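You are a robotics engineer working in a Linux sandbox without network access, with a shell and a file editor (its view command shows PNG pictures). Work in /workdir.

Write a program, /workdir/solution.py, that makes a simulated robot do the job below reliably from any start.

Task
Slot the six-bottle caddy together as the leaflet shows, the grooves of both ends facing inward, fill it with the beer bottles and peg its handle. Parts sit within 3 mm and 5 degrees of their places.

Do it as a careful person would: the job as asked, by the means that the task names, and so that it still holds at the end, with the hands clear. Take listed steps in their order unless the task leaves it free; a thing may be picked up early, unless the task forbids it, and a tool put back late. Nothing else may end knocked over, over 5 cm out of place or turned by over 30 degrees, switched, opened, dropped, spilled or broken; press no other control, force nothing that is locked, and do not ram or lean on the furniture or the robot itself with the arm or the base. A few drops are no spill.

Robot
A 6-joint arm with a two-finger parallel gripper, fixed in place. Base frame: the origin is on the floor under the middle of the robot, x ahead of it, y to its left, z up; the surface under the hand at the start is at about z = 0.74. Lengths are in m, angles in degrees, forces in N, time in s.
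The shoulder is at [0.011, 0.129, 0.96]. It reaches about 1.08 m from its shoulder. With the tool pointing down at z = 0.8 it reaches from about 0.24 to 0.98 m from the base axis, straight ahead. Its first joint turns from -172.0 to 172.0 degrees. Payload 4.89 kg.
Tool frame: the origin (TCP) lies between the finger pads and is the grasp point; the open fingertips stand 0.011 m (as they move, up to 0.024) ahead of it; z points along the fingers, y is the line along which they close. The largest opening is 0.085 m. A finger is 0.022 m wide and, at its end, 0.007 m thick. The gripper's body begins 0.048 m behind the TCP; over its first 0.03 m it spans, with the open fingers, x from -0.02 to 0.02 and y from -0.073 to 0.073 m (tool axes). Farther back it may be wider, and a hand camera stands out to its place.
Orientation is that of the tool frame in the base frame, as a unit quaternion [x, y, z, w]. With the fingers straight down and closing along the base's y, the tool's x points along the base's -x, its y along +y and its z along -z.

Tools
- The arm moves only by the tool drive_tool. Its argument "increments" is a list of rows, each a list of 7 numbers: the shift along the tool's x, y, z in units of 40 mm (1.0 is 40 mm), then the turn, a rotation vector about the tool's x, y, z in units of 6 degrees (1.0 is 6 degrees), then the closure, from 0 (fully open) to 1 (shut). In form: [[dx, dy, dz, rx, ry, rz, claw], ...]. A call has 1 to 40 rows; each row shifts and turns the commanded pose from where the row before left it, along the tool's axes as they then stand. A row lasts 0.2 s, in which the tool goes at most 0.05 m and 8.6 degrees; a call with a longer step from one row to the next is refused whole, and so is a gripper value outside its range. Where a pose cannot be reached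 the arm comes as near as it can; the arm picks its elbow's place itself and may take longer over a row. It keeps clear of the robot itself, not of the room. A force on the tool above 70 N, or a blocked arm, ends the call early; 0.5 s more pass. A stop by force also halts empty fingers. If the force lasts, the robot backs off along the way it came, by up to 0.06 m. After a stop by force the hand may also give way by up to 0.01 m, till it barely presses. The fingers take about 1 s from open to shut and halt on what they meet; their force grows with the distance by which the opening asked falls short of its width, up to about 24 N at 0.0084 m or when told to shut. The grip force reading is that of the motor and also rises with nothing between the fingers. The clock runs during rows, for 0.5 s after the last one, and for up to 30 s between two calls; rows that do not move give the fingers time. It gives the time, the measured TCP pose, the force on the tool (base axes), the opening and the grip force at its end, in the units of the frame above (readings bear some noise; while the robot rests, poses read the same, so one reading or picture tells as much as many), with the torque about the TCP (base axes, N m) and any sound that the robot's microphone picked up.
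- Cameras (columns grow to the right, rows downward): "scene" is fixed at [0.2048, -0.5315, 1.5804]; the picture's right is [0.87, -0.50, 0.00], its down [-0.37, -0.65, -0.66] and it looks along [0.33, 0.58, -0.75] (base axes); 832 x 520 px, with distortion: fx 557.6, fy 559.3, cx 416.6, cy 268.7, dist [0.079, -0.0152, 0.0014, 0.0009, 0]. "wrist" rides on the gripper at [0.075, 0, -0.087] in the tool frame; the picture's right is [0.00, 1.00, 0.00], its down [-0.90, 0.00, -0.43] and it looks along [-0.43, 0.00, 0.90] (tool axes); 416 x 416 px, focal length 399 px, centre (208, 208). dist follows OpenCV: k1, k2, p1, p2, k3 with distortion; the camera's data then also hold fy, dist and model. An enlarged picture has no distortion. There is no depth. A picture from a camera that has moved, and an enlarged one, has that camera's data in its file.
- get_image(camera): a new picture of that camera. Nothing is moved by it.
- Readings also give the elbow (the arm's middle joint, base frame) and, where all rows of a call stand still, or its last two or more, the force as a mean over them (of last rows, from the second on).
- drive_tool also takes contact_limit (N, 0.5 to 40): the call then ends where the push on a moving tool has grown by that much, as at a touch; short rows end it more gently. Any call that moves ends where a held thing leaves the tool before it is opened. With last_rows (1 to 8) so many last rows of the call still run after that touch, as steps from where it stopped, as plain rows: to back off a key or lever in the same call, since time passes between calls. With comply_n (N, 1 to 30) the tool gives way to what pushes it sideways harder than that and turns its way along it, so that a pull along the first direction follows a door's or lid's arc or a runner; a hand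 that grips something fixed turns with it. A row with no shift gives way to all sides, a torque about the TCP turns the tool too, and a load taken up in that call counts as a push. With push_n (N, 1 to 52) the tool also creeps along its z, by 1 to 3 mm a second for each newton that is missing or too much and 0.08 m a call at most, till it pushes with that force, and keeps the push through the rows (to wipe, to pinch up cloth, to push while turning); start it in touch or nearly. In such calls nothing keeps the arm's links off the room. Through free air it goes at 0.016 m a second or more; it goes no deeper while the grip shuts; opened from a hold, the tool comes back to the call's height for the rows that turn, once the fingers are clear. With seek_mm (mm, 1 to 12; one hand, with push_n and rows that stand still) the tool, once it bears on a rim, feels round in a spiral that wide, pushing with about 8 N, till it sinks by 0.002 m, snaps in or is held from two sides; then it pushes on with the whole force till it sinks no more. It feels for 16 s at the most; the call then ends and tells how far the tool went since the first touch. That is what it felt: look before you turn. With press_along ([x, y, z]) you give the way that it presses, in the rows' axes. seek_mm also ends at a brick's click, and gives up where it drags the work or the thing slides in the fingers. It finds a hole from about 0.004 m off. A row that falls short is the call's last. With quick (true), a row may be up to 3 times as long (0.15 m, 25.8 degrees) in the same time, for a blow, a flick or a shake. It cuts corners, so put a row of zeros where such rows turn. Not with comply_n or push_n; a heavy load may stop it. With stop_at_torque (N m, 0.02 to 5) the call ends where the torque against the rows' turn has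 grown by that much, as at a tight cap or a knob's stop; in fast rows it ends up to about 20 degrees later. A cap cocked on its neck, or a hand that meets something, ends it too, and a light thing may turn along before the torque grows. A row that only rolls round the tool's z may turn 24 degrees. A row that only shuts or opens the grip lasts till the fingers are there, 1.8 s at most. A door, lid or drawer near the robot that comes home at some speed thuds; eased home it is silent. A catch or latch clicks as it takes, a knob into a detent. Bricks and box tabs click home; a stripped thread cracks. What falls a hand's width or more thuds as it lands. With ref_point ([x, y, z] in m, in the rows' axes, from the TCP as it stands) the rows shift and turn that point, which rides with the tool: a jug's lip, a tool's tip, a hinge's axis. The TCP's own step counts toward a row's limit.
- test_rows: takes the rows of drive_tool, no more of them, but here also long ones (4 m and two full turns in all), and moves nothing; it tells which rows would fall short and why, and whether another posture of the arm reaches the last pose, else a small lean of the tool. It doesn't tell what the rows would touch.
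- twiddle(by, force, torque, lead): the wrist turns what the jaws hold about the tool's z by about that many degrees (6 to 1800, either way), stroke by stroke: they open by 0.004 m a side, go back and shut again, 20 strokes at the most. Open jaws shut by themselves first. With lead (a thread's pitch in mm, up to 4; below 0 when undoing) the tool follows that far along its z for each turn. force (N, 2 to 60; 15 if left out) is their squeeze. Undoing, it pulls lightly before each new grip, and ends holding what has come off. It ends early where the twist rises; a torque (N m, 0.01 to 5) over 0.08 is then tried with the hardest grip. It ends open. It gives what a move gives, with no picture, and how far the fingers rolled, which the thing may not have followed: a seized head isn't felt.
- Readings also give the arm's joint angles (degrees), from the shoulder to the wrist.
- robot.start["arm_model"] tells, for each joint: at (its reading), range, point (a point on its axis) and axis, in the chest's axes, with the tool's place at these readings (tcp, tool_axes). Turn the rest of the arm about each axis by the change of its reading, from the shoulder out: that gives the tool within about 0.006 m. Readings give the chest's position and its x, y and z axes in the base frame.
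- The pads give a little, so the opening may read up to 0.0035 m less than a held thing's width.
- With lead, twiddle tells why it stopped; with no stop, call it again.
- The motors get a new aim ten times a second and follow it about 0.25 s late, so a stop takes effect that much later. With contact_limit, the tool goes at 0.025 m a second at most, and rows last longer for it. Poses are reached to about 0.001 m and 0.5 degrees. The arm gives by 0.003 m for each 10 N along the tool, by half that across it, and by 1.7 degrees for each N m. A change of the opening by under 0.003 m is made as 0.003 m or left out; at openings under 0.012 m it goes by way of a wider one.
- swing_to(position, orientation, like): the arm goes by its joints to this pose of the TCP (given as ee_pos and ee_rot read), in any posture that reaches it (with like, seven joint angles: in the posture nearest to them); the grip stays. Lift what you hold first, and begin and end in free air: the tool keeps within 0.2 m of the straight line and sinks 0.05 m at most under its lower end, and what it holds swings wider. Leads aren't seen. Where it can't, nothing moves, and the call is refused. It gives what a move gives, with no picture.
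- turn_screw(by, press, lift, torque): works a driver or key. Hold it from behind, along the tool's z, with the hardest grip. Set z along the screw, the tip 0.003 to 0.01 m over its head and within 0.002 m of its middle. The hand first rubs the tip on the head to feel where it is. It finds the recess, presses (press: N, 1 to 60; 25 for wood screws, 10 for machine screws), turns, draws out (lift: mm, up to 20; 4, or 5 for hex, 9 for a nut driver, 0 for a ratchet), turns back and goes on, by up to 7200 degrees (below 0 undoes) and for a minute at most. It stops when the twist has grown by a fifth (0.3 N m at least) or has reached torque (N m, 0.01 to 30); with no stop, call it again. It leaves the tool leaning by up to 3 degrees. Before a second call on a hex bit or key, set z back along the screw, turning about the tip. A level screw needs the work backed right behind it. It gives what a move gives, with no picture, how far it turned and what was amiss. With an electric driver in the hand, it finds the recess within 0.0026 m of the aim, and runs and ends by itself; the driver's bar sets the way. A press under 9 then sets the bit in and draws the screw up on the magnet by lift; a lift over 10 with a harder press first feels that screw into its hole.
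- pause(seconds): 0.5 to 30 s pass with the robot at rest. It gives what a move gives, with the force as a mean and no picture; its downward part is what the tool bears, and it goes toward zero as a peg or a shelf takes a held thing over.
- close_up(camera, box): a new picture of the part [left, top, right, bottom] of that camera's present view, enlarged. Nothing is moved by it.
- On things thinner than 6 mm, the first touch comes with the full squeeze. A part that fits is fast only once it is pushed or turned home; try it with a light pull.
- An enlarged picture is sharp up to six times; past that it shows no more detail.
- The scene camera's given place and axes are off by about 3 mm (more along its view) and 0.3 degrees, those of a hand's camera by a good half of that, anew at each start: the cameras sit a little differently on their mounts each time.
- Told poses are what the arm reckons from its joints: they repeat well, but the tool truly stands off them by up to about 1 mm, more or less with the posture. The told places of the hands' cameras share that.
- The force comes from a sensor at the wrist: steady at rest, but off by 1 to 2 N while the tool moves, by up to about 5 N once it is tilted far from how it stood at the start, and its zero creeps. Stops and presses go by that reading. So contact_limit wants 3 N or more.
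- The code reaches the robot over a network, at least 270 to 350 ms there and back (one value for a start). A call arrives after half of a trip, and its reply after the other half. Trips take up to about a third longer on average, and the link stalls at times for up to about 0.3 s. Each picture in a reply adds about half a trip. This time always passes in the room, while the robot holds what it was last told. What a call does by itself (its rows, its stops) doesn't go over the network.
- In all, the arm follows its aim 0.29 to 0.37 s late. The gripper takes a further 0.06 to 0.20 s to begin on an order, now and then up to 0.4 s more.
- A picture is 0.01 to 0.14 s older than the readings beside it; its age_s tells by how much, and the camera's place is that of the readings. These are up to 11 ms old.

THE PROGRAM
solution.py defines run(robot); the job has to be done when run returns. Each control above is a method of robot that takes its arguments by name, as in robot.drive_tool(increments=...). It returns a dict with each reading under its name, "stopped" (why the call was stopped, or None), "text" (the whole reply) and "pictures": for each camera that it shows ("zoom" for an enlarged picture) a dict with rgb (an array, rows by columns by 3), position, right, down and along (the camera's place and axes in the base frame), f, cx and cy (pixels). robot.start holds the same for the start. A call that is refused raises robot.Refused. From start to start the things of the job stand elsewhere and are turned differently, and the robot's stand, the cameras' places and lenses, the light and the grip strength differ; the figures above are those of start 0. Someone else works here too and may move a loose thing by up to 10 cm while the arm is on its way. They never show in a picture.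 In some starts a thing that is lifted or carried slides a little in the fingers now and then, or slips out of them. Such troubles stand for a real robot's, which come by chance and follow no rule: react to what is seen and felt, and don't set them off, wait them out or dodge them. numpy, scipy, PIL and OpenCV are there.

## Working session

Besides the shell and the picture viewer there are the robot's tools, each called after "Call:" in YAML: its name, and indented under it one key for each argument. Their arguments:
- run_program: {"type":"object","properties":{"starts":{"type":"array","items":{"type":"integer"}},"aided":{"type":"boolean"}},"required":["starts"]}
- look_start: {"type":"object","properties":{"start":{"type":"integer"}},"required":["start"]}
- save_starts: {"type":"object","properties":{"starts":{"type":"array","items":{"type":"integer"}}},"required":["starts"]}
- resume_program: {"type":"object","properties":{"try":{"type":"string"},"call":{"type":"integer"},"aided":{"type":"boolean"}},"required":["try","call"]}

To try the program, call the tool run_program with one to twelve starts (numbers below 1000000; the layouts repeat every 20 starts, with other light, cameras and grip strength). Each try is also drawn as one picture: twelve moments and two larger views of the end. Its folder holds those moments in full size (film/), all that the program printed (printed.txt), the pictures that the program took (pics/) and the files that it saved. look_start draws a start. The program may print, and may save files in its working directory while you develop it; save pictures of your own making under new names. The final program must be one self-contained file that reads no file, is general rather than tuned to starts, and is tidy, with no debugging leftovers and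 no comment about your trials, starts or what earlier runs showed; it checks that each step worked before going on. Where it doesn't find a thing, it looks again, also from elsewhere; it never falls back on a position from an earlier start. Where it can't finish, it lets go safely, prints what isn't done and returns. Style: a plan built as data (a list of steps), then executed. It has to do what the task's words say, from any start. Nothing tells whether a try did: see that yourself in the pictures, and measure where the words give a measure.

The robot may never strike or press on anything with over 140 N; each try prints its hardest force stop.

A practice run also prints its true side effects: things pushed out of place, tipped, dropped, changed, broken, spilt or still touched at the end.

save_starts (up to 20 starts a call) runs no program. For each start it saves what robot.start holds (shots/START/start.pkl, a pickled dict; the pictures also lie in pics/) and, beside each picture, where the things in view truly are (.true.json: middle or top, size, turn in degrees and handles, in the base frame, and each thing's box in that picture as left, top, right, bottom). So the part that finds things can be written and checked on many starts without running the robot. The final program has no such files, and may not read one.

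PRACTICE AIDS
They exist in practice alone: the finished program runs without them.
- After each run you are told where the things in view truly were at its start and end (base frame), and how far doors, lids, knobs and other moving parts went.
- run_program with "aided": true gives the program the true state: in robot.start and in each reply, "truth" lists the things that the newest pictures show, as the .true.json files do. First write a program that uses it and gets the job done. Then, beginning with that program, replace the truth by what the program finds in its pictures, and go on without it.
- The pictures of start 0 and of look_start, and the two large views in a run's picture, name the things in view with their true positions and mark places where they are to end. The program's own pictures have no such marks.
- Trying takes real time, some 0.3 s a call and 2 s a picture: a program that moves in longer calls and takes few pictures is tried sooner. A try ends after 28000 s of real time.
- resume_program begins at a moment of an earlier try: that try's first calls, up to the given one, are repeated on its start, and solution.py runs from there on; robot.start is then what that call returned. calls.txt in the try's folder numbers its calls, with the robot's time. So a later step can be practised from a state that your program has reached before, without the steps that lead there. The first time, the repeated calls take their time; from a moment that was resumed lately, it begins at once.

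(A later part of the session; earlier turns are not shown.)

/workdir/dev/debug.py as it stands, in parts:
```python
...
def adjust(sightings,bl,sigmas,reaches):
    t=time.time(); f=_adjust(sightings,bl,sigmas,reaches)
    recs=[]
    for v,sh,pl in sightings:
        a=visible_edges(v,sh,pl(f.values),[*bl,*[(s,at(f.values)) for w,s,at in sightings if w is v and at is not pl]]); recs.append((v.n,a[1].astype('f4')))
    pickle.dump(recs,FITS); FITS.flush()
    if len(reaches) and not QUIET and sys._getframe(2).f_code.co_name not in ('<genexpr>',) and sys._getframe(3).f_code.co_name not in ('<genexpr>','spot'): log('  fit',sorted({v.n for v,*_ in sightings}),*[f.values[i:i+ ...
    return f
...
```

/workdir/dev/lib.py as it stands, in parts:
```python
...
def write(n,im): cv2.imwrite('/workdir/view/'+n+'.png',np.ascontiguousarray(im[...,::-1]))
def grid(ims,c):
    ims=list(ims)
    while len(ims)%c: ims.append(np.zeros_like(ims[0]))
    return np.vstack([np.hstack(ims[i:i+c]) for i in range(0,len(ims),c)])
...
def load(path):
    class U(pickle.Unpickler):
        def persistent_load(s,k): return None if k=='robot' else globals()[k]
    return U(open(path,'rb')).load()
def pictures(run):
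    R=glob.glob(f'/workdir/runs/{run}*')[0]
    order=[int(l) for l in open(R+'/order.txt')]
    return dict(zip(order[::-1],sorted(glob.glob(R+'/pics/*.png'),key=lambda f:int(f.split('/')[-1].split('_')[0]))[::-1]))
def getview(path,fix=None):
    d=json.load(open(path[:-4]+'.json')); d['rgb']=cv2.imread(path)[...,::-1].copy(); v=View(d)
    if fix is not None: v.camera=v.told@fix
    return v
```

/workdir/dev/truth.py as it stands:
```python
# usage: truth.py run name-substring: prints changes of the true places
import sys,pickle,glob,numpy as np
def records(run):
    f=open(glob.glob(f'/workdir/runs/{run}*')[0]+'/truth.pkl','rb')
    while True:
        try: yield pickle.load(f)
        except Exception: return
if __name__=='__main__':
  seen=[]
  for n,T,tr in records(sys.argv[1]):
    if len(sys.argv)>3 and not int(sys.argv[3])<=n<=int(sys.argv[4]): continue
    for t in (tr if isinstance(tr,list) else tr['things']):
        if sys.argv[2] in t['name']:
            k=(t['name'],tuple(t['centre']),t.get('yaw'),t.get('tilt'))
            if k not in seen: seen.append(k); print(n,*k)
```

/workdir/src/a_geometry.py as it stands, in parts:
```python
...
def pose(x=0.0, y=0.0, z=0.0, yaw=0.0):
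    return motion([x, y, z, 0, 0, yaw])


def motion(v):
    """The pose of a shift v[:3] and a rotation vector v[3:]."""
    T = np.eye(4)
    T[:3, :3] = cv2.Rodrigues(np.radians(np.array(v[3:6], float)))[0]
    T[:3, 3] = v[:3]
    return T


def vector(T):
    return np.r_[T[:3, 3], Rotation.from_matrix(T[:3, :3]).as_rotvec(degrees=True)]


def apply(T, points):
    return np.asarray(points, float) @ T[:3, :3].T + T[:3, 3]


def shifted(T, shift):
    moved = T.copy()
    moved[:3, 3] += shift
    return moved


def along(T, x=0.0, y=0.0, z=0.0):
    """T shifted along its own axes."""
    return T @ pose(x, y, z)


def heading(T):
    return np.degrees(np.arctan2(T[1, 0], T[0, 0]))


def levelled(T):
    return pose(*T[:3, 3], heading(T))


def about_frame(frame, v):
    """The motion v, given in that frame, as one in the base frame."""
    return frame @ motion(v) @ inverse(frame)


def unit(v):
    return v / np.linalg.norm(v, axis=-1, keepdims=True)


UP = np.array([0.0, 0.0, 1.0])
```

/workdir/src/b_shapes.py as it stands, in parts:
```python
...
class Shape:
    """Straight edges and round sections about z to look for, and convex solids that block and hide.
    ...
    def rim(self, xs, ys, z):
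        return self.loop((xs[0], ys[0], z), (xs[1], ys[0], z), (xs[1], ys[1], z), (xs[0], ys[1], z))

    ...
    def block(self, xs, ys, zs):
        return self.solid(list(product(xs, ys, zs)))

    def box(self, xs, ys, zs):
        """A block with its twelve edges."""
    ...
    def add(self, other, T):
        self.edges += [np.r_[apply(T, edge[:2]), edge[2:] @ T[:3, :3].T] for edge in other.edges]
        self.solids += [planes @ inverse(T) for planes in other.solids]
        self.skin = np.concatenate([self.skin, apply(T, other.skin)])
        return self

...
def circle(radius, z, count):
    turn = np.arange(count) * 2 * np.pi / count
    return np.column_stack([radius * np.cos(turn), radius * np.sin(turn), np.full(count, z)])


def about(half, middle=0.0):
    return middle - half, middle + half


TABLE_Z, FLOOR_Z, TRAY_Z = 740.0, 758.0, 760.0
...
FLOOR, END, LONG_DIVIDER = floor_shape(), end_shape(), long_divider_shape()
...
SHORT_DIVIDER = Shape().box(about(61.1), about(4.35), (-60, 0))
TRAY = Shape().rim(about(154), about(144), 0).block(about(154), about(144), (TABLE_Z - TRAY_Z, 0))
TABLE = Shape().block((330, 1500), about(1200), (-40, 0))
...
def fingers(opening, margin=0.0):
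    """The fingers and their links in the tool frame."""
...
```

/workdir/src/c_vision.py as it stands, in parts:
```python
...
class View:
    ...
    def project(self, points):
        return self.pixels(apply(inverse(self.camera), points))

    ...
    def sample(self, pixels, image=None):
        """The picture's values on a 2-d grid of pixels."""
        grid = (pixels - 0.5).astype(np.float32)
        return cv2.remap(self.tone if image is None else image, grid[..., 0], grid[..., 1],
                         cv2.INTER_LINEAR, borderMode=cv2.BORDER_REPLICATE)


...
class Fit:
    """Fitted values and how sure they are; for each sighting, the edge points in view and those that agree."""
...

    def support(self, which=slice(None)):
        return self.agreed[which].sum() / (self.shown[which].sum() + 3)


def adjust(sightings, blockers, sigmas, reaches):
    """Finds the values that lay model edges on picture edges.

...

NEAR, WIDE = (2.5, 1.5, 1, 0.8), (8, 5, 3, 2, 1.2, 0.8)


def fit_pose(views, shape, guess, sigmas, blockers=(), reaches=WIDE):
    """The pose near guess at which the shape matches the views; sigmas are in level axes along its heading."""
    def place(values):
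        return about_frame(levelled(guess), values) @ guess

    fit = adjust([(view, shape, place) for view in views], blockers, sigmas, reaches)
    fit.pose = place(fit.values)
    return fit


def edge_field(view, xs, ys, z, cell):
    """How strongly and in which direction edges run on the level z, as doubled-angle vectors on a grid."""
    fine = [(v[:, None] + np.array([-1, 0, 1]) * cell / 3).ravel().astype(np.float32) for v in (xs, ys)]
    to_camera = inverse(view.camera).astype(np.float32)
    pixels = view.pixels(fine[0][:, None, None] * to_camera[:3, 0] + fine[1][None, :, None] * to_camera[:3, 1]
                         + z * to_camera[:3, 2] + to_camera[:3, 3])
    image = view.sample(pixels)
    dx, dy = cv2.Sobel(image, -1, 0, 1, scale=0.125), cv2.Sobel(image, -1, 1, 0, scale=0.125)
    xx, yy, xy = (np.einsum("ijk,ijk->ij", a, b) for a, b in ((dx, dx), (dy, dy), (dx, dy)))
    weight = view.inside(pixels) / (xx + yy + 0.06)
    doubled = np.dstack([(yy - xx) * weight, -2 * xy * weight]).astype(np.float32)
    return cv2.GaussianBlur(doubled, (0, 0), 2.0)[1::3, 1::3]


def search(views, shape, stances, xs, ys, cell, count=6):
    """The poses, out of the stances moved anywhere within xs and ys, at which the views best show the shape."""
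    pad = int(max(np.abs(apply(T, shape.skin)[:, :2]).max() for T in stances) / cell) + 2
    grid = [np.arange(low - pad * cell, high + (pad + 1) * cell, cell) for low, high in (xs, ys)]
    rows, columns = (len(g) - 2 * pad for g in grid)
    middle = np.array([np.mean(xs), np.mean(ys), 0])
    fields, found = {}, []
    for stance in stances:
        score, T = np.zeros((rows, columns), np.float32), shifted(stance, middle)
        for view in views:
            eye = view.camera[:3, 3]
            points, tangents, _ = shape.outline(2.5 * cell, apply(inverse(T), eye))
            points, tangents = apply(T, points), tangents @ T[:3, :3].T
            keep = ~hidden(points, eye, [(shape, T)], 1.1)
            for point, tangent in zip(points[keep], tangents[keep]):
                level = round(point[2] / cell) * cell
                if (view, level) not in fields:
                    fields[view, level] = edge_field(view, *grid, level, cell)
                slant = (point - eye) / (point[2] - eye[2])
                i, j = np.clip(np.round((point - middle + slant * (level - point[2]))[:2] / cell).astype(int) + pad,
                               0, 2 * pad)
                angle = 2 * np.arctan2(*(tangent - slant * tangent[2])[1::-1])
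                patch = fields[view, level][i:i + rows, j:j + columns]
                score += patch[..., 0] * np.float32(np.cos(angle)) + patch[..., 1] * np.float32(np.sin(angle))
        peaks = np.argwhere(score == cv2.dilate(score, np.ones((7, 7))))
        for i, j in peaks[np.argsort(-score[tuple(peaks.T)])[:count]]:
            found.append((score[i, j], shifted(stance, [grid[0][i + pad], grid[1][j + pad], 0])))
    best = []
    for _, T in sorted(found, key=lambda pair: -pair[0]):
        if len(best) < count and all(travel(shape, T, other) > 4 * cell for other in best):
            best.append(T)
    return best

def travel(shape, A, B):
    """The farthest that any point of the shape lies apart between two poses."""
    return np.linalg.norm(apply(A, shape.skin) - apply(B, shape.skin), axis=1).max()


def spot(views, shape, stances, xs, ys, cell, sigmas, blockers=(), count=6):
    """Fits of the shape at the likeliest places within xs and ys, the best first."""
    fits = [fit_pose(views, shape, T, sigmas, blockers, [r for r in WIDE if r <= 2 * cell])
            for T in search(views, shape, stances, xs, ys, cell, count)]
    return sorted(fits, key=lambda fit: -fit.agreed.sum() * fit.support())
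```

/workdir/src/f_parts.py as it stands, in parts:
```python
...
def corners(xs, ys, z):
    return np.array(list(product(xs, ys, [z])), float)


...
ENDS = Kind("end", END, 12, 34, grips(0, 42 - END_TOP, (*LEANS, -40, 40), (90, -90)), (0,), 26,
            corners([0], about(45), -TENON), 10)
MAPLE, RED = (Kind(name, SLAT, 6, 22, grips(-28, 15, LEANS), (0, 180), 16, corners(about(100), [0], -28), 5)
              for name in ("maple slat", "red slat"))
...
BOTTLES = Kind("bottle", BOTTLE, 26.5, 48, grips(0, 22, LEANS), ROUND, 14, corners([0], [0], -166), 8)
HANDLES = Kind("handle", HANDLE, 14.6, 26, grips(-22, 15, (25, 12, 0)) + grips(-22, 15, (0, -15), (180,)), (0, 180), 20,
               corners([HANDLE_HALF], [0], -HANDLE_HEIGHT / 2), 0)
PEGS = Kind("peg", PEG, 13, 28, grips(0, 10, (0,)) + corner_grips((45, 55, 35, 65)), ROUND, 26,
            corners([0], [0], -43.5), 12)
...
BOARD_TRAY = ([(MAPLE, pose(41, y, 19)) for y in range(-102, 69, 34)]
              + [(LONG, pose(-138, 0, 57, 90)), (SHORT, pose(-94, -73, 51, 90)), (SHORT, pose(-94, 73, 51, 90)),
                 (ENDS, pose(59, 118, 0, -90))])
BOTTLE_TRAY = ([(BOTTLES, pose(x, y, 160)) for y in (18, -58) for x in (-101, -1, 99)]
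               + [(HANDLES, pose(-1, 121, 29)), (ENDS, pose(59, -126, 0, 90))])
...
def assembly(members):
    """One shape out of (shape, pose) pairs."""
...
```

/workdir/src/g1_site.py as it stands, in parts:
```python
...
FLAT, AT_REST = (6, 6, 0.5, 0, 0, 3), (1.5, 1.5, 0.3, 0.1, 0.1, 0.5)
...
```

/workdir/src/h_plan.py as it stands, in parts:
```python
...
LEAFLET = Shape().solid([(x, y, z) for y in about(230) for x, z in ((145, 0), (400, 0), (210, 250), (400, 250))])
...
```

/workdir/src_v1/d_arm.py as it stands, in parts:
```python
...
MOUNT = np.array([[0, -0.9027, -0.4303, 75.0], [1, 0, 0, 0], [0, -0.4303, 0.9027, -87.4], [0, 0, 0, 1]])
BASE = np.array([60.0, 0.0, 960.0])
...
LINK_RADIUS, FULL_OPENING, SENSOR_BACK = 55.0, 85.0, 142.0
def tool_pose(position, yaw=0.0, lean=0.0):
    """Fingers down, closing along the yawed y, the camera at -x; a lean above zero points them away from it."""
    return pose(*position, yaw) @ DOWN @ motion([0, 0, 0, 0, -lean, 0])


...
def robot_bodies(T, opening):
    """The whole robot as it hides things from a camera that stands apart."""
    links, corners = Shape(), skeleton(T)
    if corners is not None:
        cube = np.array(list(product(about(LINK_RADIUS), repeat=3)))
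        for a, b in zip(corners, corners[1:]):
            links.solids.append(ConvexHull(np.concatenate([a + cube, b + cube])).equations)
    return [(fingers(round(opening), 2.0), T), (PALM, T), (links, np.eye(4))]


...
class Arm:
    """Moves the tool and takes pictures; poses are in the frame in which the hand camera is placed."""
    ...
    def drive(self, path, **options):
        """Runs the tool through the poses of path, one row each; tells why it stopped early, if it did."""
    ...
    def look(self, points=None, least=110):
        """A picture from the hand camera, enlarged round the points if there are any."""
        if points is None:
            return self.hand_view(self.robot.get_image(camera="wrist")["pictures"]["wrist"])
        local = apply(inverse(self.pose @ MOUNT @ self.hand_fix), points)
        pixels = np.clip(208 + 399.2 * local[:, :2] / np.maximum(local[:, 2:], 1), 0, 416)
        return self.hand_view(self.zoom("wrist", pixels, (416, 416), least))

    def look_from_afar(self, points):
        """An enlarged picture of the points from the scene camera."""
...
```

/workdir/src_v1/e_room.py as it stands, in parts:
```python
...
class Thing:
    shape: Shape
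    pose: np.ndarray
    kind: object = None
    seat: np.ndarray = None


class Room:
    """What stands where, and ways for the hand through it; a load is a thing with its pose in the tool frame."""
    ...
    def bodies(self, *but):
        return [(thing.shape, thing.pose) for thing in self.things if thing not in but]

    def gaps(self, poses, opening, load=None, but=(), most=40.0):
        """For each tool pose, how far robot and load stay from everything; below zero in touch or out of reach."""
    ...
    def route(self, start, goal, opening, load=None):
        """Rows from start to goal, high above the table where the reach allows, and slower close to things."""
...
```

View /workdir/view/p.png

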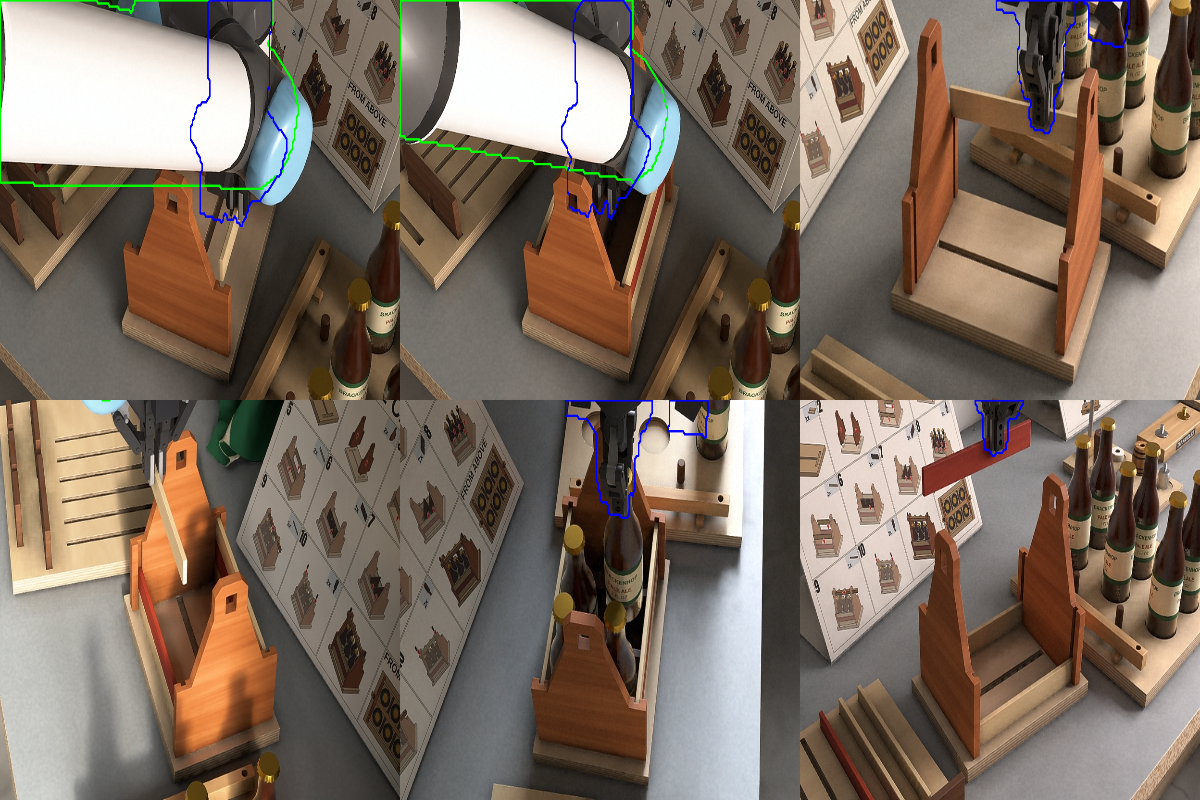

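```bash
cd /workdir; cp -r src src_old1; python3 - <<'E'
import re
def sub(f,a,b):
    s=open(f).read(); assert s.count(a)==1,(f,a,s.count(a)); open(f,'w').write(s.replace(a,b))
f='src/c_vision.py'
sub(f,'''    def support(self, which=slice(None)):
        return self.agreed[which].sum() / (self.shown[which].sum() + 3)
''','''    def support(self, which=slice(None)):
        return self.agreed[which].sum() / (self.shown[which].sum() + 3)

    def merit(self):
        return self.agreed.sum() * self.support()
''')
sub(f,'''NEAR, WIDE = (2.5, 1.5, 1, 0.8), (8, 5, 3, 2, 1.2, 0.8)


def fit_pose(views, shape, guess, sigmas, blockers=(), reaches=WIDE):
    """The pose near guess at which the shape matches the views; sigmas are in level axes along its heading."""
    def place(values):
        return about_frame(levelled(guess), values) @ guess
''','''NEAR, WIDE = (3.5, 2.5, 1.5, 1, 0.8), (8, 5, 3, 2, 1.2, 0.8)


def fit_pose(views, shape, guess, sigmas, blockers=(), reaches=NEAR, pivot=None):
    """The pose near guess at which the shape matches the views; sigmas are in the pivot's axes, or in level ones."""
    def place(values):
        return about_frame(levelled(guess) if pivot is None else pivot, values) @ guess
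''')
sub(f,'''    fit.pose = place(fit.values)
    return fit
''','''    fit.pose = place(fit.values)
    return fit


def likeliest(views, shape, guesses, sigmas, blockers=()):
    """The best of the fits that begin at those guesses."""
    return max((fit_pose(views, shape, T, sigmas, blockers) for T in guesses), key=Fit.merit)


def around(T, step):
    return [along(T, x, y) for x, y in product((0, -step, step), repeat=2)]
''')
sub(f,'''np.array([-1, 0, 1]) * cell / 3)''','''np.array([-1, 1]) * cell / 4)''')
sub(f,'''    return cv2.GaussianBlur(doubled, (0, 0), 2.0)[1::3, 1::3]''','''    return cv2.resize(cv2.GaussianBlur(doubled, (0, 0), 1.2), (len(ys), len(xs)), interpolation=cv2.INTER_AREA)''')
sub(f,'''            points, tangents = apply(T, points), tangents @ T[:3, :3].T
            keep''','''            chosen = np.linspace(0, len(points) - 1, min(len(points), 160)).astype(int)
            points, tangents = apply(T, points[chosen]), tangents[chosen] @ T[:3, :3].T
            keep''')
sub(f,'''                patch = fields[view, level][i:i + rows, j:j + columns]
                score += patch[..., 0] * np.float32(np.cos(angle)) + patch[..., 1] * np.float32(np.sin(angle))
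''','''                for field, share in zip(fields[view, level], (np.cos(angle), np.sin(angle))):
                    cv2.scaleAdd(field[i:i + rows, j:j + columns], share, score, score)
''')
sub(f,'''                    fields[view, level] = edge_field(view, *grid, level, cell)''','''                    fields[view, level] = cv2.split(edge_field(view, *grid, level, cell))''')
sub(f,'''    return sorted(fits, key=lambda fit: -fit.agreed.sum() * fit.support())''','''    return sorted(fits, key=Fit.merit, reverse=True)''')
sub('src/b_shapes.py','''TRAY = Shape().rim(about(154), about(144), 0).block(about(154), about(144), (TABLE_Z - TRAY_Z, 0))''','''TRAY = Shape().box(about(154), about(144), (TABLE_Z - TRAY_Z, 0))''')
f='src/d_arm.py'
sub(f,'''        cube = np.array(list(product(about(LINK_RADIUS), repeat=3)))
        for a, b in zip(corners, corners[1:]):
            links.solids.append(ConvexHull(np.concatenate([a + cube, b + cube])).equations)''','''        ball = unit(np.array([way for way in product((-1, 0, 1), repeat=3) if any(way)]))
        for a, b, radius in zip(corners, corners[1:], (60, 60, 48, 48, 46, 44)):
            hull = ConvexHull(np.concatenate([a + radius * ball, b + radius * ball]))
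            links.solids.append(np.unique(hull.equations.round(6), axis=0))''')
sub('src/e_room.py','''    kind: object = None
    seat: np.ndarray = None
''','''    kind: object = None
    base: object = None      # the caddy's floor or the tray that it belongs to
    seat: np.ndarray = None  # its place there
''')
E
cat > /tmp/a.py <<'E'
exec(open('/workdir/dev/lib.py').read())
sys.path.insert(0,'/workdir/dev')
from truth import records
import resource
for s in map(int,sys.argv[1:]):
    P=pictures(f'025_start{s}'); views=[getview(P[n]) for n in (2,4,6)]
    for v in views: v.blockers=[(fingers(85,2.0),v.told@inverse(MOUNT))]
    tr={}
    for n,_,T in records(f'025_start{s}'):
        if n<=6:
            for t in T: tr[t['name'],tuple(t['centre'])]=t
    Pt=lambda t,z:pose(t['centre'][0]*1000,t['centre'][1]*1000,z,t['yaw'])
    ends=sorted([Pt(t,760) for (k,_),t in tr.items() if k=='caddy end'],key=lambda T:-T[1,3])
    true=[e@inverse(L[-1][1]) for e,L in zip(ends,(BOARD_TRAY,BOTTLE_TRAY))]
    fl=[Pt(t,758) for (k,_),t in tr.items() if k=='caddy floor'][0]
    area=(400,950),(-550,700),5; t=time.time()
    fits=spot(views,FLOOR,[pose(z=FLOOR_Z,yaw=a) for a in range(0,180,4)],*area,FLAT)
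    out=f'{s} floor {vector(inverse(fl)@fits[0].pose)[[0,1,5]].round(1)} {fits[0].support():.2f}/{fits[1].support():.2f}'
    for contents,T0 in zip((BOARD_TRAY,BOTTLE_TRAY),true):
        filled=assembly([(TRAY,np.eye(4))]+[(k.shape,T) for k,T in contents if k is not ENDS])
        fits=spot(views,filled,[pose(z=TRAY_Z,yaw=a) for a in range(0,360,4)],*area,FLAT,count=4)
        f=likeliest(views,filled,around(fits[0].pose,8),FLAT)
        out+=f' | {vector(inverse(T0)@fits[0].pose)[[0,1,5]].round(1)} {fits[0].support():.2f}/{fits[1].support():.2f} -> {vector(inverse(T0)@f.pose)[[0,1,5]].round(1)} {f.support():.2f}'
    print(out,'%.0fs'%(time.time()-t),resource.getrusage(0).ru_maxrss//1000,flush=True)
E
(OMP_NUM_THREADS=1 python3 /tmp/a.py 21 22 23 24 25 26 > /tmp/s1.txt 2>&1 & OMP_NUM_THREADS=1 python3 /tmp/a.py 27 28 29 30 31 32 > /tmp/s2.txt 2>&1; wait); cat /tmp/s1.txt /tmp/s2.txt
```

```text
21 floor [ -1.4  -3.9 179.7] 0.83/0.78 | [ 0.8  4.1 -0.2] 0.81/0.55 -> [ 0.8  4.1 -0.2] 0.81 | [1.5 3.  0.2] 0.58/0.38 -> [ 6.1  2.9 -0.2] 0.66 7s 139
22 floor [ -1.4  -2.7 179.5] 0.85/0.45 | [-3.2  1.1 -0.4] 0.65/0.40 -> [-3.2  1.1 -0.4] 0.66 | [-1.7  0.8  0.1] 0.69/0.40 -> [-1.6  0.8  0. ] 0.68 7s 140
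23 floor [  -1.8    0.6 -179.9] 0.74/0.49 | [ 0.6 -0.6 -0.1] 0.61/0.55 -> [-8.1 -0.7 -0.1] 0.64 | [ 3.7  1.1 -0.1] 0.68/0.47 -> [ 3.5  1.2 -0.1] 0.70 7s 140
24 floor [   2.6   -0.5 -179.3] 0.82/0.57 | [ 0.8 -3.   0.4] 0.72/0.63 -> [ 0.8 -3.2  0.4] 0.74 | [-3.7 -2.7 -0.1] 0.58/0.53 -> [-11.1  -2.7  -0.1] 0.61 7s 140
25 floor [-2.2  3.  -0.6] 0.91/0.91 | [-11.8   2.7  -0.3] 0.53/0.49 -> [-3.6  0.3 -0.7] 0.66 | [ 1.7  3.8 -0.2] 0.62/0.39 -> [ 1.7  3.8 -0.3] 0.62 7s 140
26 floor [ -0.6   0.4 179.4] 0.77/0.76 | [ 1.5 -0.5  0. ] 0.75/0.55 -> [ 1.5 -0.5  0. ] 0.74 | [1.6 1.1 0.3] 0.62/0.51 -> [1.6 1.1 0.3] 0.62 7s 140
27 floor [  4.4  -1.  179.7] 0.84/0.83 | [-0.6 -4.4 -0.3] 0.69/0.56 -> [-0.5 -4.4 -0.3] 0.69 | [-0.3 -4.2 -0.4] 0.67/0.48 -> [-0.3 -4.2 -0.4] 0.66 7s 139
28 floor [ -1.6   0.4 179.4] 0.82/0.57 | [ 1.8 -0.4  0. ] 0.65/0.42 -> [-7.3 -0.5  0.1] 0.67 | [ 5.  -0.  -0.3] 0.65/0.45 -> [ 4.9  0.  -0.3] 0.65 7s 140
29 floor [ -1.1   2.4 179.7] 0.83/0.57 | [1.8 1.4 0. ] 0.71/0.48 -> [ 1.8  1.4 -0. ] 0.71 | [3.3 0.8 0.1] 0.54/0.49 -> [-5.4  0.   0. ] 0.51 6s 140
30 floor [   0.6   -0.9 -179.6] 0.98/0.54 | [-0.8 -1.4 -0.1] 0.74/0.54 -> [-0.8 -1.4 -0.1] 0.74 | [ 0.4 -0.6  0.4] 0.70/0.53 -> [ 0.4 -0.5  0.3] 0.68 7s 140
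31 floor [-244.8    1.5   94.7] 0.53/0.55 | [ 3.8 36.7 -0.2] 0.58/0.48 -> [ 3.8 36.7 -0.2] 0.58 | [ 5.8 -1.6  0.4] 0.45/0.34 -> [ 5.9 -1.8  0.4] 0.44 7s 140
32 floor [   0.6   -0.2 -179.9] 0.78/0.50 | [ 0.3 -1.5 -0.4] 0.65/0.55 -> [ 0.3 -1.5 -0.4] 0.66 | [1.8 1.  0.3] 0.56/0.34 -> [1.7 1.1 0.3] 0.56 7s 141
```

```bash
cd /workdir; cat > /tmp/b.py <<'E'
exec(open('/workdir/dev/lib.py').read())
ims=[]
for s in (31,21):
    P=pictures(f'025_start{s}'); ims+=[getview(P[n]).rgb for n in (2,4,6)]
write('p',grid(ims,3))
E
python3 /tmp/b.py; python3 dev/truth.py 025_start31 "caddy"
```

```text
2 caddy floor (0.76, 0.034, 0.749) -95.0 0
2 caddy end (0.782, 0.458, 0.854) -90.0 0
2 caddy end (0.782, -0.386, 0.854) 90.0 0
```

View /workdir/view/p.png

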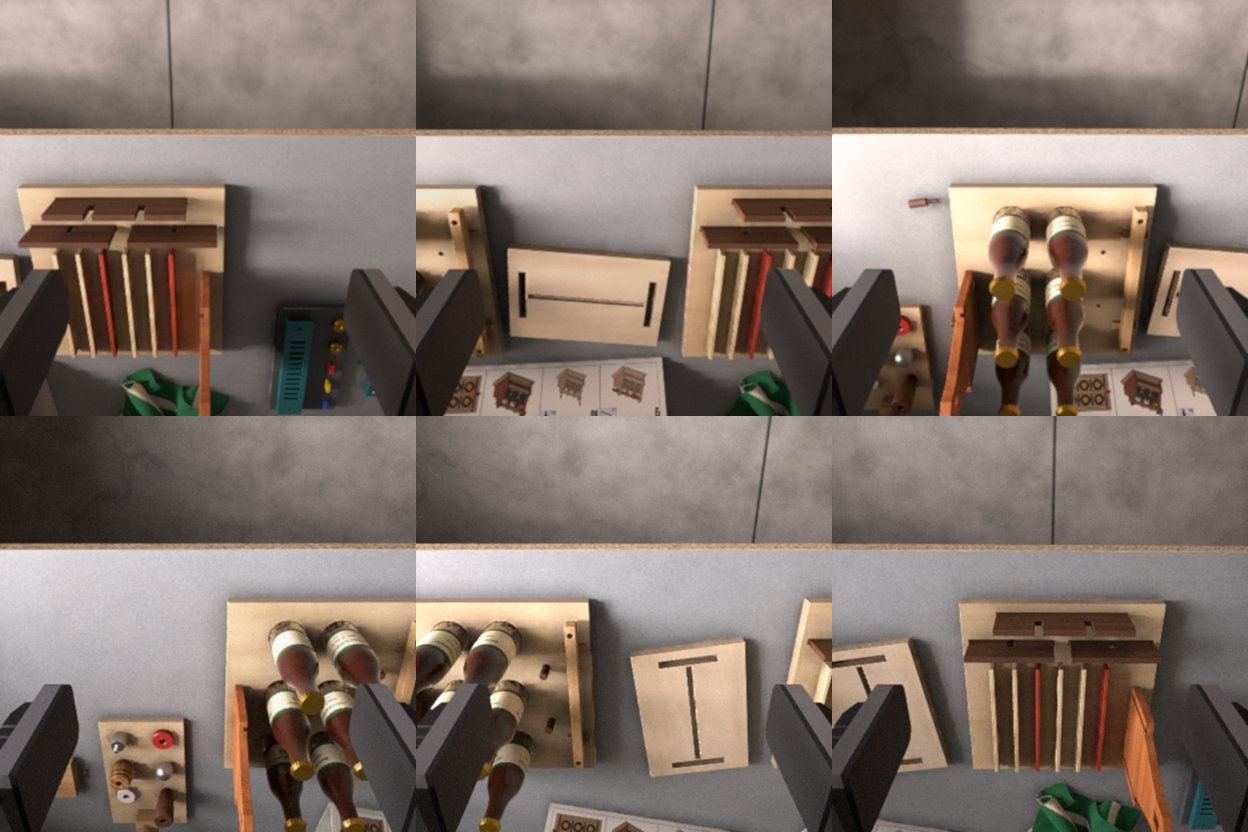

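```bash
cd /workdir; cat > /tmp/a.py <<'E'
exec(open('/workdir/dev/lib.py').read())
sys.path.insert(0,'/workdir/dev')
from truth import records
_ef=edge_field
data=[]
for s in range(21,33):
    P=pictures(f'025_start{s}'); views=[getview(P[n]) for n in (2,4,6)]
    for v in views: v.blockers=[(fingers(85,2.0),v.told@inverse(MOUNT))]
    tr={}
    for n,_,T in records(f'025_start{s}'):
        if n<=6:
            for t in T: tr[t['name'],tuple(t['centre'])]=t
    Pt=lambda t,z:pose(t['centre'][0]*1000,t['centre'][1]*1000,z,t['yaw'])
    ends=sorted([Pt(t,760) for (k,_),t in tr.items() if k=='caddy end'],key=lambda T:-T[1,3])
    true=[e@inverse(L[-1][1]) for e,L in zip(ends,(BOARD_TRAY,BOTTLE_TRAY))]
    fl=[Pt(t,758) for (k,_),t in tr.items() if k=='caddy floor'][0]
    data.append((views,[fl]+true))
shapes=[FLOOR]+[assembly([(TRAY,np.eye(4))]+[(k.shape,T) for k,T in c if k is not ENDS]) for c in (BOARD_TRAY,BOTTLE_TRAY)]
for cell,hp,step in eval(sys.argv[1]):
    def edge_field(*a):
        f=_ef(*a); return f-hp*cv2.GaussianBlur(f,(0,0),2.5)
    out=[[],[],[]]; t=time.time()
    for views,true in data:
        for k,(sh,T0) in enumerate(zip(shapes,true)):
            c=search(views,sh,[pose(z=T0[2,3],yaw=a) for a in range(0,360 if k else 180,step)],(400,950),(-550,700),cell,12)
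            ok=[i for i,T in enumerate(c) if np.linalg.norm((T-T0)[:2,3])<14 and abs((heading(T)-heading(T0)+90)%180-90)<4]
            out[k].append(ok[0] if ok else '-')
    print(cell,hp,step,*[' '.join(map(str,o))+' |' for o in out],'%.0fs'%((time.time()-t)/12),flush=True)
E
(OMP_NUM_THREADS=1 python3 /tmp/a.py "[(5,0,4),(5,1,4),(5,.6,4)]" > /tmp/s1.txt 2>&1 & OMP_NUM_THREADS=1 python3 /tmp/a.py "[(4,1,3),(4,0,3)]" > /tmp/s2.txt 2>&1; wait); cat /tmp/s1.txt /tmp/s2.txt
```

```text
5 0 4 0 0 0 0 0 0 0 0 0 0 0 0 | 0 0 0 0 0 0 0 0 0 0 0 0 | 0 0 0 0 0 0 0 0 0 0 0 0 | 6s
5 1 4 0 0 0 0 0 0 0 0 0 0 0 0 | 3 0 0 1 0 0 0 0 0 0 0 0 | 0 0 0 0 0 0 0 0 0 0 0 0 | 6s
5 0.6 4 0 0 0 0 0 0 0 0 0 0 0 0 | 1 0 0 1 0 0 0 0 0 0 0 0 | 0 0 0 0 0 0 0 0 0 0 0 0 | 5s
4 1 3 0 0 0 0 0 0 0 0 0 0 0 0 | 2 0 8 4 0 2 0 0 4 6 0 0 | 0 0 0 0 0 0 0 0 0 0 0 0 | 10s
4 0 3 0 0 0 0 0 0 0 0 0 0 0 0 | 0 0 0 1 0 0 0 0 0 0 0 0 | 0 0 0 0 0 0 0 0 0 0 0 0 | 9s
```

```bash
cd /workdir; python3 - <<'E'
s=open('src/c_vision.py').read()
i=s.index('def spot(')
s=s[:i]+'''def spot(views, shape, stances, xs, ys, cell, blockers=(), count=3):
    """Yields fits of the shape at the likeliest places within xs and ys, the likeliest first."""
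    for T in search(views, shape, stances, xs, ys, cell, count):
        finer = [pose(yaw=turn) @ shifted(T, -T[:3, 3] * [1, 1, 0]) for turn in range(-3, 4)]
        T, = search(views, shape, finer, about(3 * cell, T[0, 3]), about(3 * cell, T[1, 3]), 2, 1)
        yield fit_pose(views, shape, T, FLAT, blockers)
'''
s=s.replace("def search(views, shape, stances, xs, ys, cell, count=6):","def search(views, shape, stances, xs, ys, cell, count):")
s=s.replace('''def around(T, step):
    return [along(T, x, y) for x, y in product((0, -step, step), repeat=2)]


''','')
s=s.replace('''NEAR, WIDE = (3.5, 2.5, 1.5, 1, 0.8), (8, 5, 3, 2, 1.2, 0.8)
''','''NEAR, WIDE = (3.5, 2.5, 1.5, 1, 0.8), (8, 5, 3, 2, 1.2, 0.8)
FLAT = (6, 6, 0.5, 0, 0, 3)
''')
open('src/c_vision.py','w').write(s)
s=open('/tmp/a.py').read(); s=s[:s.index('for cell,hp')]+'''
for s,(views,true) in list(enumerate(data,21))[int(sys.argv[1])::2]:
    out=str(s); t=time.time()
    for k,(sh,T0) in enumerate(zip(shapes,true)):
        f=next(spot(views,sh,[pose(z=T0[2,3],yaw=a) for a in range(0,360 if k else 180,4)],(400,950),(-550,700),5))
        out+=f' | {(f.pose-T0)[:2,3].round(1)} {(heading(f.pose)-heading(T0)+90)%180-90:.1f} {f.support():.2f}'
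    print(out,'%.0fs'%(time.time()-t))
'''
open('/tmp/a.py','w').write(s)
E
(OMP_NUM_THREADS=1 python3 /tmp/a.py 0 > /tmp/s1.txt 2>&1 & OMP_NUM_THREADS=1 python3 /tmp/a.py 1 > /tmp/s2.txt 2>&1; wait); cat /tmp/s1.txt /tmp/s2.txt | sort
```

```text
21 | [0.8 4.1] -0.3 0.82 | [0.8 4.1] -0.2 0.81 | [1.5 3.1] 0.1 0.57 7s
22 | [-2.8  1.3] -0.4 0.86 | [-3.   1.4] -0.4 0.64 | [-1.8  0.8] 0.1 0.68 10s
23 | [ 1.9 -0.1] 0.1 0.74 | [ 0.6 -0.7] -0.1 0.60 | [3.7 1.3] -0.1 0.68 9s
24 | [-0.4 -2.6] 0.7 0.81 | [ 0.9 -3.2] 0.4 0.73 | [-2.2 -2.9] 0.2 0.60 8s
25 | [-2.2  2.9] -0.6 0.92 | [-3.4  0.5] -0.8 0.66 | [-1.4  3.8] -0.0 0.59 8s
26 | [0.4 0.6] -0.6 0.78 | [ 1.5 -0.6] 0.0 0.74 | [1.6 1.2] 0.3 0.62 8s
27 | [-1.6 -4.2] -0.3 0.84 | [-0.9 -4.4] -0.3 0.69 | [-0.4 -4.2] -0.4 0.67 9s
28 | [ 1.9 -0.2] -0.8 0.83 | [ 1.8 -0.3] 0.0 0.65 | [4.  0.1] -0.4 0.59 9s
29 | [2.4 1. ] -0.3 0.83 | [1.9 1.4] -0.0 0.71 | [3.2 1.1] 0.2 0.49 9s
30 | [-0.9 -0.5] 0.4 0.98 | [-0.8 -1.4] -0.1 0.73 | [ 0.3 -0.6] 0.4 0.70 8s
31 | [ 6.4 -3. ] -0.4 0.43 | [ 3.6 -2.3] -0.2 0.48 | [ 5.9 -1.7] 0.4 0.44 6s
32 | [-0.1 -0.6] 0.2 0.78 | [ 0.4 -1.5] -0.4 0.65 | [1.7 1.1] 0.3 0.55 6s
```

```bash
cd /workdir; cat > src/g1_site.py <<'E'
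# ---------------------------------------------------------------- moving and seeing

class Trouble(Exception):
    """A step did not work out."""


class Missing(Trouble):
    """A thing is not where it was last known to be."""

    def __init__(self, thing, text):
        super().__init__(text)
        self.thing = thing


# How far a fit may move a thing: three shifts and three turns.
AT_REST, ASKEW = (1.5, 1.5, 0.3, 0.1, 0.1, 0.5), (3, 3, 2, 3, 3, 3)
IN_HAND, SLID = (1, 0.8, 0.4, 0.2, 0.6, 0.2), (1.5, 0.8, 3, 0.2, 2, 0.2)
LEANING = (0.3, 0.3, 0.1, 0.1, 0.7, 0.2)
GROUP, SCENE = (1.5, 1.5, 0.7, 0.08, 0.08, 1), (1.5, 1.5, 1.5, 0.12, 0.12, 0.12)
SIDES = ((0, 0), (60, 0), (-60, 0), (0, -25), (120, 0), (-120, 0))


def vantage(target, distance, yaw, lean=0.0):
    """The tool pose that has the target a little above the middle of the hand camera's picture."""
    T = tool_pose([0, 0, 0], yaw, lean)
    camera = T @ MOUNT
    return shifted(T, target - unit(camera[:3, 2] - 0.15 * camera[:3, 1]) * distance - camera[:3, 3])


def brown(view, T):
    """Whether the picture is brown where a peg at T has its head."""
    pixels = view.project(apply(T, np.outer([-8, -12, -16, -20], UP)))
    red, green, blue = np.median(view.sample(pixels[None])[0], axis=0)
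    return 1.06 < red / green < 1.5 and 1.0 < green / blue < 1.45


class Site:
    """The arm, what it holds and what it knows of the table."""

    def __init__(self, robot):
        self.arm, self.room = Arm(robot), Room()
        self.floor, self.trays, self.rise = None, [], 0.0
        self.load, self.gripped = None, None
        self.surveys = 0

    def members(self, base):
        return [thing for thing in self.room.things if thing.base is base]

    def built(self, *kinds):
        return [thing for thing in self.members(self.floor) if thing.kind in kinds or not kinds]

    def spare(self, kind):
        return [thing for thing in self.room.things if thing.kind is kind and thing.base is not self.floor]

    def group(self, base, *but):
        """The floor or a tray with the parts that are firm on it, as one shape, and everything else."""
        wobbly = (BOTTLES,) if base is self.floor else (ENDS, PEGS)
        firm = [base] + [thing for thing in self.members(base) if thing not in but and thing.kind not in wobbly]
        shape = assembly((thing.shape, inverse(base.pose) @ thing.pose) for thing in firm)
        return shape, self.room.bodies(*but, *firm)

    def move_group(self, base, T):
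        change = T @ inverse(base.pose)
        for thing in (base, *self.members(base)):
            thing.pose = change @ thing.pose

    def level(self, base):
        return (FLOOR_Z if base is self.floor else TRAY_Z) + self.rise

    def check(self, stopped):
        """Passes on why a move stopped, unless the part has gone from the fingers."""
        if self.load:
            part, hold = self.load
            part.pose = self.arm.pose @ hold
            if self.arm.width < part.kind.width / 2:
                self.load = None
                raise Missing(part, f"the {part.kind.name} slipped out of the fingers")
        return stopped

    def go(self, goal):
        path = self.room.route(self.arm.pose, goal, self.arm.width, self.load)
        if path is None:
            raise Trouble("no clear way for the hand")
        if self.check(self.arm.drive(path)):
            raise Trouble("the hand met something on its way")

    def shift(self, offset, step=10.0, **options):
        return self.check(self.arm.shift(offset, step, **options))

    def tour(self, goals, clearance=20):
        """Takes the hand to each of those poses that it can get to."""
        for T in goals:
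            if self.room.gaps([T], self.arm.width, self.load)[0] > clearance and \
                    self.room.route(self.arm.pose, T, self.arm.width, self.load):
                self.go(T)
                yield T

    def visit(self, target, distance, sides):
        return self.tour(vantage(target, distance, *side) for side in sides)

    def park(self):
        """Takes the hand up and out of the scene camera's way."""
        self.go(tool_pose([380, -np.sign(self.arm.scene["position"][1]) * 250, 1150]))

    def survey(self):
        """Finds the floor and both trays with what they hold; each new survey looks from elsewhere."""
        arm, self.room, self.trays = self.arm, Room(), []
        x, aside = 430 + 45 * (self.surveys % 4), 70 * (-1) ** self.surveys * (self.surveys > 0)
        self.surveys += 1
        stops = sorted((-280, 90, 460), reverse=bool(arm.pose[1, 3] > 90))
        views = [arm.look() for _ in self.tour(tool_pose([x, y + aside, 1190]) for y in stops)]

        def find(shape, z, turn, what):
            stances = [pose(z=z, yaw=a) for a in range(0, turn, 4)]
            for fit in spot(views, shape, stances, (400, 950), (-550, 700), 5):
                if fit.support() > 0.3:
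                    return fit.pose
            raise Trouble(f"{what} was not found")

        floor = find(FLOOR, FLOOR_Z, 180, "the caddy's floor")
        self.floor = self.room.add(FLOOR, floor @ pose(yaw=0 if floor[:3, 0] @ (floor[:3, 3] - BASE) > 0 else 180))
        self.room.add(LEAFLET, pose(*floor[:2, 3], TABLE_Z))
        for contents in (BOARD_TRAY, BOTTLE_TRAY):
            tray = self.room.add(TRAY, np.eye(4))
            for kind, seat in contents:
                self.room.add(kind.shape, seat, kind, tray, seat).home = tray, seat
            self.move_group(tray, find(self.group(tray)[0], TRAY_Z, 360, "a tray"))
            self.trays.append(tray)
        self.calibrate()
        for view in views:
            view.camera = view.told @ arm.hand_fix
        for tray in self.trays:
            if not self.locate(tray, views, 12, (0,), 0.35):
                self.find_group(tray)
        self.tell_slats(views)

    def tell_slats(self, views):
        """The two reddest slats are the red ones."""
        def redness(slat):
            points = apply(slat.pose, corners(np.linspace(-80, 80, 9), [0], 0))
            view = min(views, key=lambda v: np.linalg.norm(v.camera[:3, 3] - slat.pose[:3, 3]))
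            red, green, blue = np.median(view.sample(view.project(points)[None])[0], axis=0)
            return red / (green + blue)

        for slat in sorted(self.spare(MAPLE), key=redness)[-2:]:
            slat.kind = RED

    def calibrate(self):
        """Finds how both cameras truly sit, from the floor seen from several sides."""
        arm, floor = self.arm, self.floor.pose
        others = self.room.bodies(self.floor)
        sides = ((340, 0, -25), (430, 60, 18), (450, 100, 0), (220, 100, 0), (220, 0, 0), (220, -100, 0),
                 (450, -100, 0), (430, -60, 18))
        views = [arm.look(apply(floor, FLOOR.skin)) for _ in self.tour(vantage(floor[:3, 3], *side) for side in sides)]

        def seen_by(view):
            return lambda v: view.camera @ inverse(view.told @ motion(v[6:])) @ floor @ motion(v[:6])

        fit = adjust([(view, FLOOR, seen_by(view)) for view in views], others,
                     (5, 5, 0.3, 0.05, 0.05, 3, 2, 2, 2, 0.25, 0.25, 0.25), (11, *WIDE))
        if len(views) < 3 or min(map(fit.support, range(len(views)))) < 0.4:
            raise Trouble("the caddy's floor has moved")
        arm.hand_fix, floor = motion(fit.values[6:]), floor @ motion(fit.values[:6])
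        self.floor.pose, self.rise = floor, floor[2, 3] - FLOOR_Z
        self.park()
        arm.scene_fix = np.eye(4)
        view = arm.look_from_afar(apply(floor, FLOOR.skin * 1.2))
        guess, = search([view], FLOOR, [shifted(floor, -floor[:3, 3] * [1, 1, 0])], about(25, floor[0, 3]),
                        about(25, floor[1, 3]), 2, 1)
        fit = fit_pose([view], FLOOR, guess, (3, 3, 3, 0.2, 0.2, 0.3), others)
        if fit.support() < 0.4:
            raise Trouble("the caddy's floor has moved")
        arm.scene_fix = floor @ inverse(fit.pose)

    def views(self, *things):
        """A picture from the hand and one from afar that shows those things."""
        near = self.arm.look()
        self.check(None)
        return near, self.arm.look_from_afar(np.concatenate([apply(thing.pose, thing.shape.skin) for thing in things]))

    def sight(self, base, *loose):
        """Measures a group, the loose (thing, sigmas) and the held part against each other with both cameras.

        Tells for each loose thing how well it was seen.
        """
        loose = list(loose) + ([(self.load[0], IN_HAND)] if self.load else [])
        ends = [thing for thing in self.members(base) if thing.kind is ENDS]
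        views = self.views(base, *ends, *(thing for thing, _ in loose))
        ends = ends if base is self.floor and self.built(HANDLES) else []
        for end in ends:
            leans = [base.pose @ end.seat @ motion([0, 0, 0, 0, lean, 0]) for lean in (0, -1.2, 1.2, -2.4, 2.4)]
            found = likeliest(views, END, leans, (1, 1, 1, 0, 1, 0), self.room.bodies(end)).pose
            end.pose = leans[0] @ motion(vector(inverse(leans[0]) @ found) * [0, 0, 0, 0, 1, 0])
        loose = [(end, LEANING) for end in ends] + loose
        supports = self.match(base, loose, *views)
        if self.load and self.slid(*views):
            supports = self.match(base, loose, *views)
        return supports[len(ends):]

    def match(self, base, loose, near, far):
        """The fit behind sight; it also sets the far view's camera right."""
        things = [thing for thing, _ in loose]
        shape, others = self.group(base, *things)
        origin = pose(*base.pose[:2, 3], self.level(base), heading(base.pose))
        starts = [origin] + [thing.pose for thing in things]
        pivots = [levelled(T) for T in starts]
        if self.load:
            starts[-1], pivots[-1] = self.arm.pose @ self.gripped, self.arm.pads()

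        def placer(k, pivot, start):
            return lambda v: about_frame(pivot, v[6 * k:6 * k + 6]) @ start

        def from_afar(place):
            return lambda v: about_frame(origin, v[:6]) @ place(v)

        shapes = [shape] + [thing.shape for thing in things]
        places = [placer(k, *pair) for k, pair in enumerate(zip(pivots, starts), 1)]
        sightings = [sighting for shape, place in zip(shapes, places)
                     for sighting in ((near, shape, place), (far, shape, from_afar(place)))]
        sigmas = np.concatenate([SCENE, GROUP, *(s for _, s in loose)])
        fit = adjust(sightings, others, sigmas, NEAR)
        if min(fit.support(0), fit.support(1)) < 0.75:
            wider = adjust(sightings, others, sigmas, (12, *WIDE))
            if (wider.agreed - fit.agreed)[:2].sum() > 0.15 * fit.shown[:2].sum() + 8:
                fit = wider
        if fit.support(slice(2)) < (0.6 if base is self.floor else 0.5):
            raise Missing(base, f"the {'caddy' if base is self.floor else 'tray'} is not where it was")
        poses = [place(fit.values) for place in places]
        self.move_group(base, poses[0])
        for thing, T in zip(things, poses[1:]):
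            thing.pose = T
        if self.load:
            self.load = things[-1], inverse(self.arm.pose) @ poses[-1]
        far.camera = inverse(about_frame(origin, fit.values[:6])) @ far.camera
        return [fit.support(slice(2 * k, 2 * k + 2)) for k in range(1, len(shapes))]

    def slid(self, near, far):
        """Whether the part has slid in the fingers, which only the far view shows well; if so, takes its new hold."""
        part, pads = self.load[0], self.arm.pads()
        views, others = (near, far), self.room.bodies(part)
        now = fit_pose(views, part.shape, part.pose, IN_HAND, others, NEAR[-1:], pads)
        if now.support(1) > 0.85 or now.shown[1] < 20:
            return False

        def gain(fit):
            return fit.agreed[1] - now.agreed[1] + 0.7 * min(0, fit.agreed[0] - now.agreed[0])

        guesses = (shifted(about_frame(pads, [0, 0, 0, 0, pitch, 0]) @ part.pose, -UP * drop)
                   for drop in range(-4, 13, 4) for pitch in (-4, 0, 4))
        best = max((fit_pose(views, part.shape, T, SLID, others, NEAR, pads) for T in guesses), key=gain)
        if gain(best) < 8 + 0.12 * now.shown[1] or travel(part.shape, best.pose, part.pose) < 2.5:
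            return False
        self.gripped = inverse(self.arm.pose) @ best.pose
        return True

    def locate(self, base, views, reach, turns, needed):
        """Moves a group to where the views show it, within reach of its last place; tells whether they do."""
        shape, others = self.group(base)
        stances = [pose(z=self.level(base), yaw=heading(base.pose) + turn) for turn in turns]
        for fit in spot(views, shape, stances, *(about(reach, v) for v in base.pose[:2, 3]), 4, others):
            if fit.support() > needed:
                self.move_group(base, fit.pose)
                return True
        return False

    def find_group(self, base):
        """Looks for the caddy or a tray round its last place, from one side after another."""
        for _ in self.visit(base.pose[:3, 3], 520, SIDES):
            views = [self.arm.look(), self.arm.look_from_afar(apply(base.pose, circle(300, 50, 8)))]
            if self.locate(base, views, 140, range(-44, 45, 4), 0.5):
                return
        raise Trouble(f"the {'caddy' if base is self.floor else 'tray'} was not found again")

    def find_part(self, part):
        """Looks for a part where it was last, in its tray, round its last place, and then round its tray."""
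        (tray, seat), last = part.home, part.pose
        foot = pose(*part.kind.tips.mean(0))
        tilts = [about_frame(foot, [0, 0, 0, a, b, 0]) for a, b in product((0, -6, 6), repeat=2)]
        if self.confirm(part, [T @ tilt for T in (tray.pose @ seat, last) for tilt in tilts], ASKEW):
            return
        ring = sorted(apply(tray.pose, circle(200, 0, 8)), key=lambda place: np.linalg.norm(place - last[:3, 3]))
        stances = [shifted(T, UP * (z + self.rise)) for T in part.kind.rests() for z in (TABLE_Z, TRAY_Z)]
        for sides, (x, y, _) in product((SIDES, SIDES[::-1]), [last[:3, 3], *ring]):
            for _ in islice(self.visit(np.array([x, y, TABLE_Z]), 380, sides), 1):
                view, others = self.arm.look(), self.room.bodies(part, *self.trays)
                for fit in spot([view], part.shape, stances, about(130, x), about(130, y), 2.5, others, 12):
                    likely = fit.support() > 0.5 and (part.kind is not PEGS or brown(view, fit.pose))
                    if likely and self.confirm(part, [self.resting(part, fit.pose)], FLAT):
                        return
        raise Trouble(f"the {part.kind.name} was not found again")

    def resting(self, part, T):
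        """T raised or lowered so that the part rests on the tray or the table under it."""
        points = apply(T, part.shape.skin)
        on_tray = any(np.all(np.abs(apply(inverse(tray.pose), points.mean(0))[:2]) < 145) for tray in self.trays)
        return shifted(T, UP * ((TRAY_Z if on_tray else TABLE_Z) + self.rise - points[:, 2].min()))

    def confirm(self, part, guesses, sigmas):
        """Takes the best of the guesses as the part's pose if it holds from close by, from two sides."""
        points = apply(guesses[0], part.shape.skin)
        distance = 240 + np.ptp(points, axis=0).max() * 0.7
        views = [self.arm.look(points, 160) for _ in islice(self.visit(points.mean(0), distance, SIDES[1:]), 2)]
        if len(views) < 2:
            return False
        fit = likeliest(views, part.shape, guesses, sigmas, self.room.bodies(part, *self.trays))
        if fit.support() > 0.6:
            part.pose, part.base = fit.pose, None
        return part.pose is fit.pose


E
cat src_old1/g1_site.py | sed -n '/def find_peg/,/return peg.pose/p' | head -3 >/dev/null; echo ok
```

```text
ok
```

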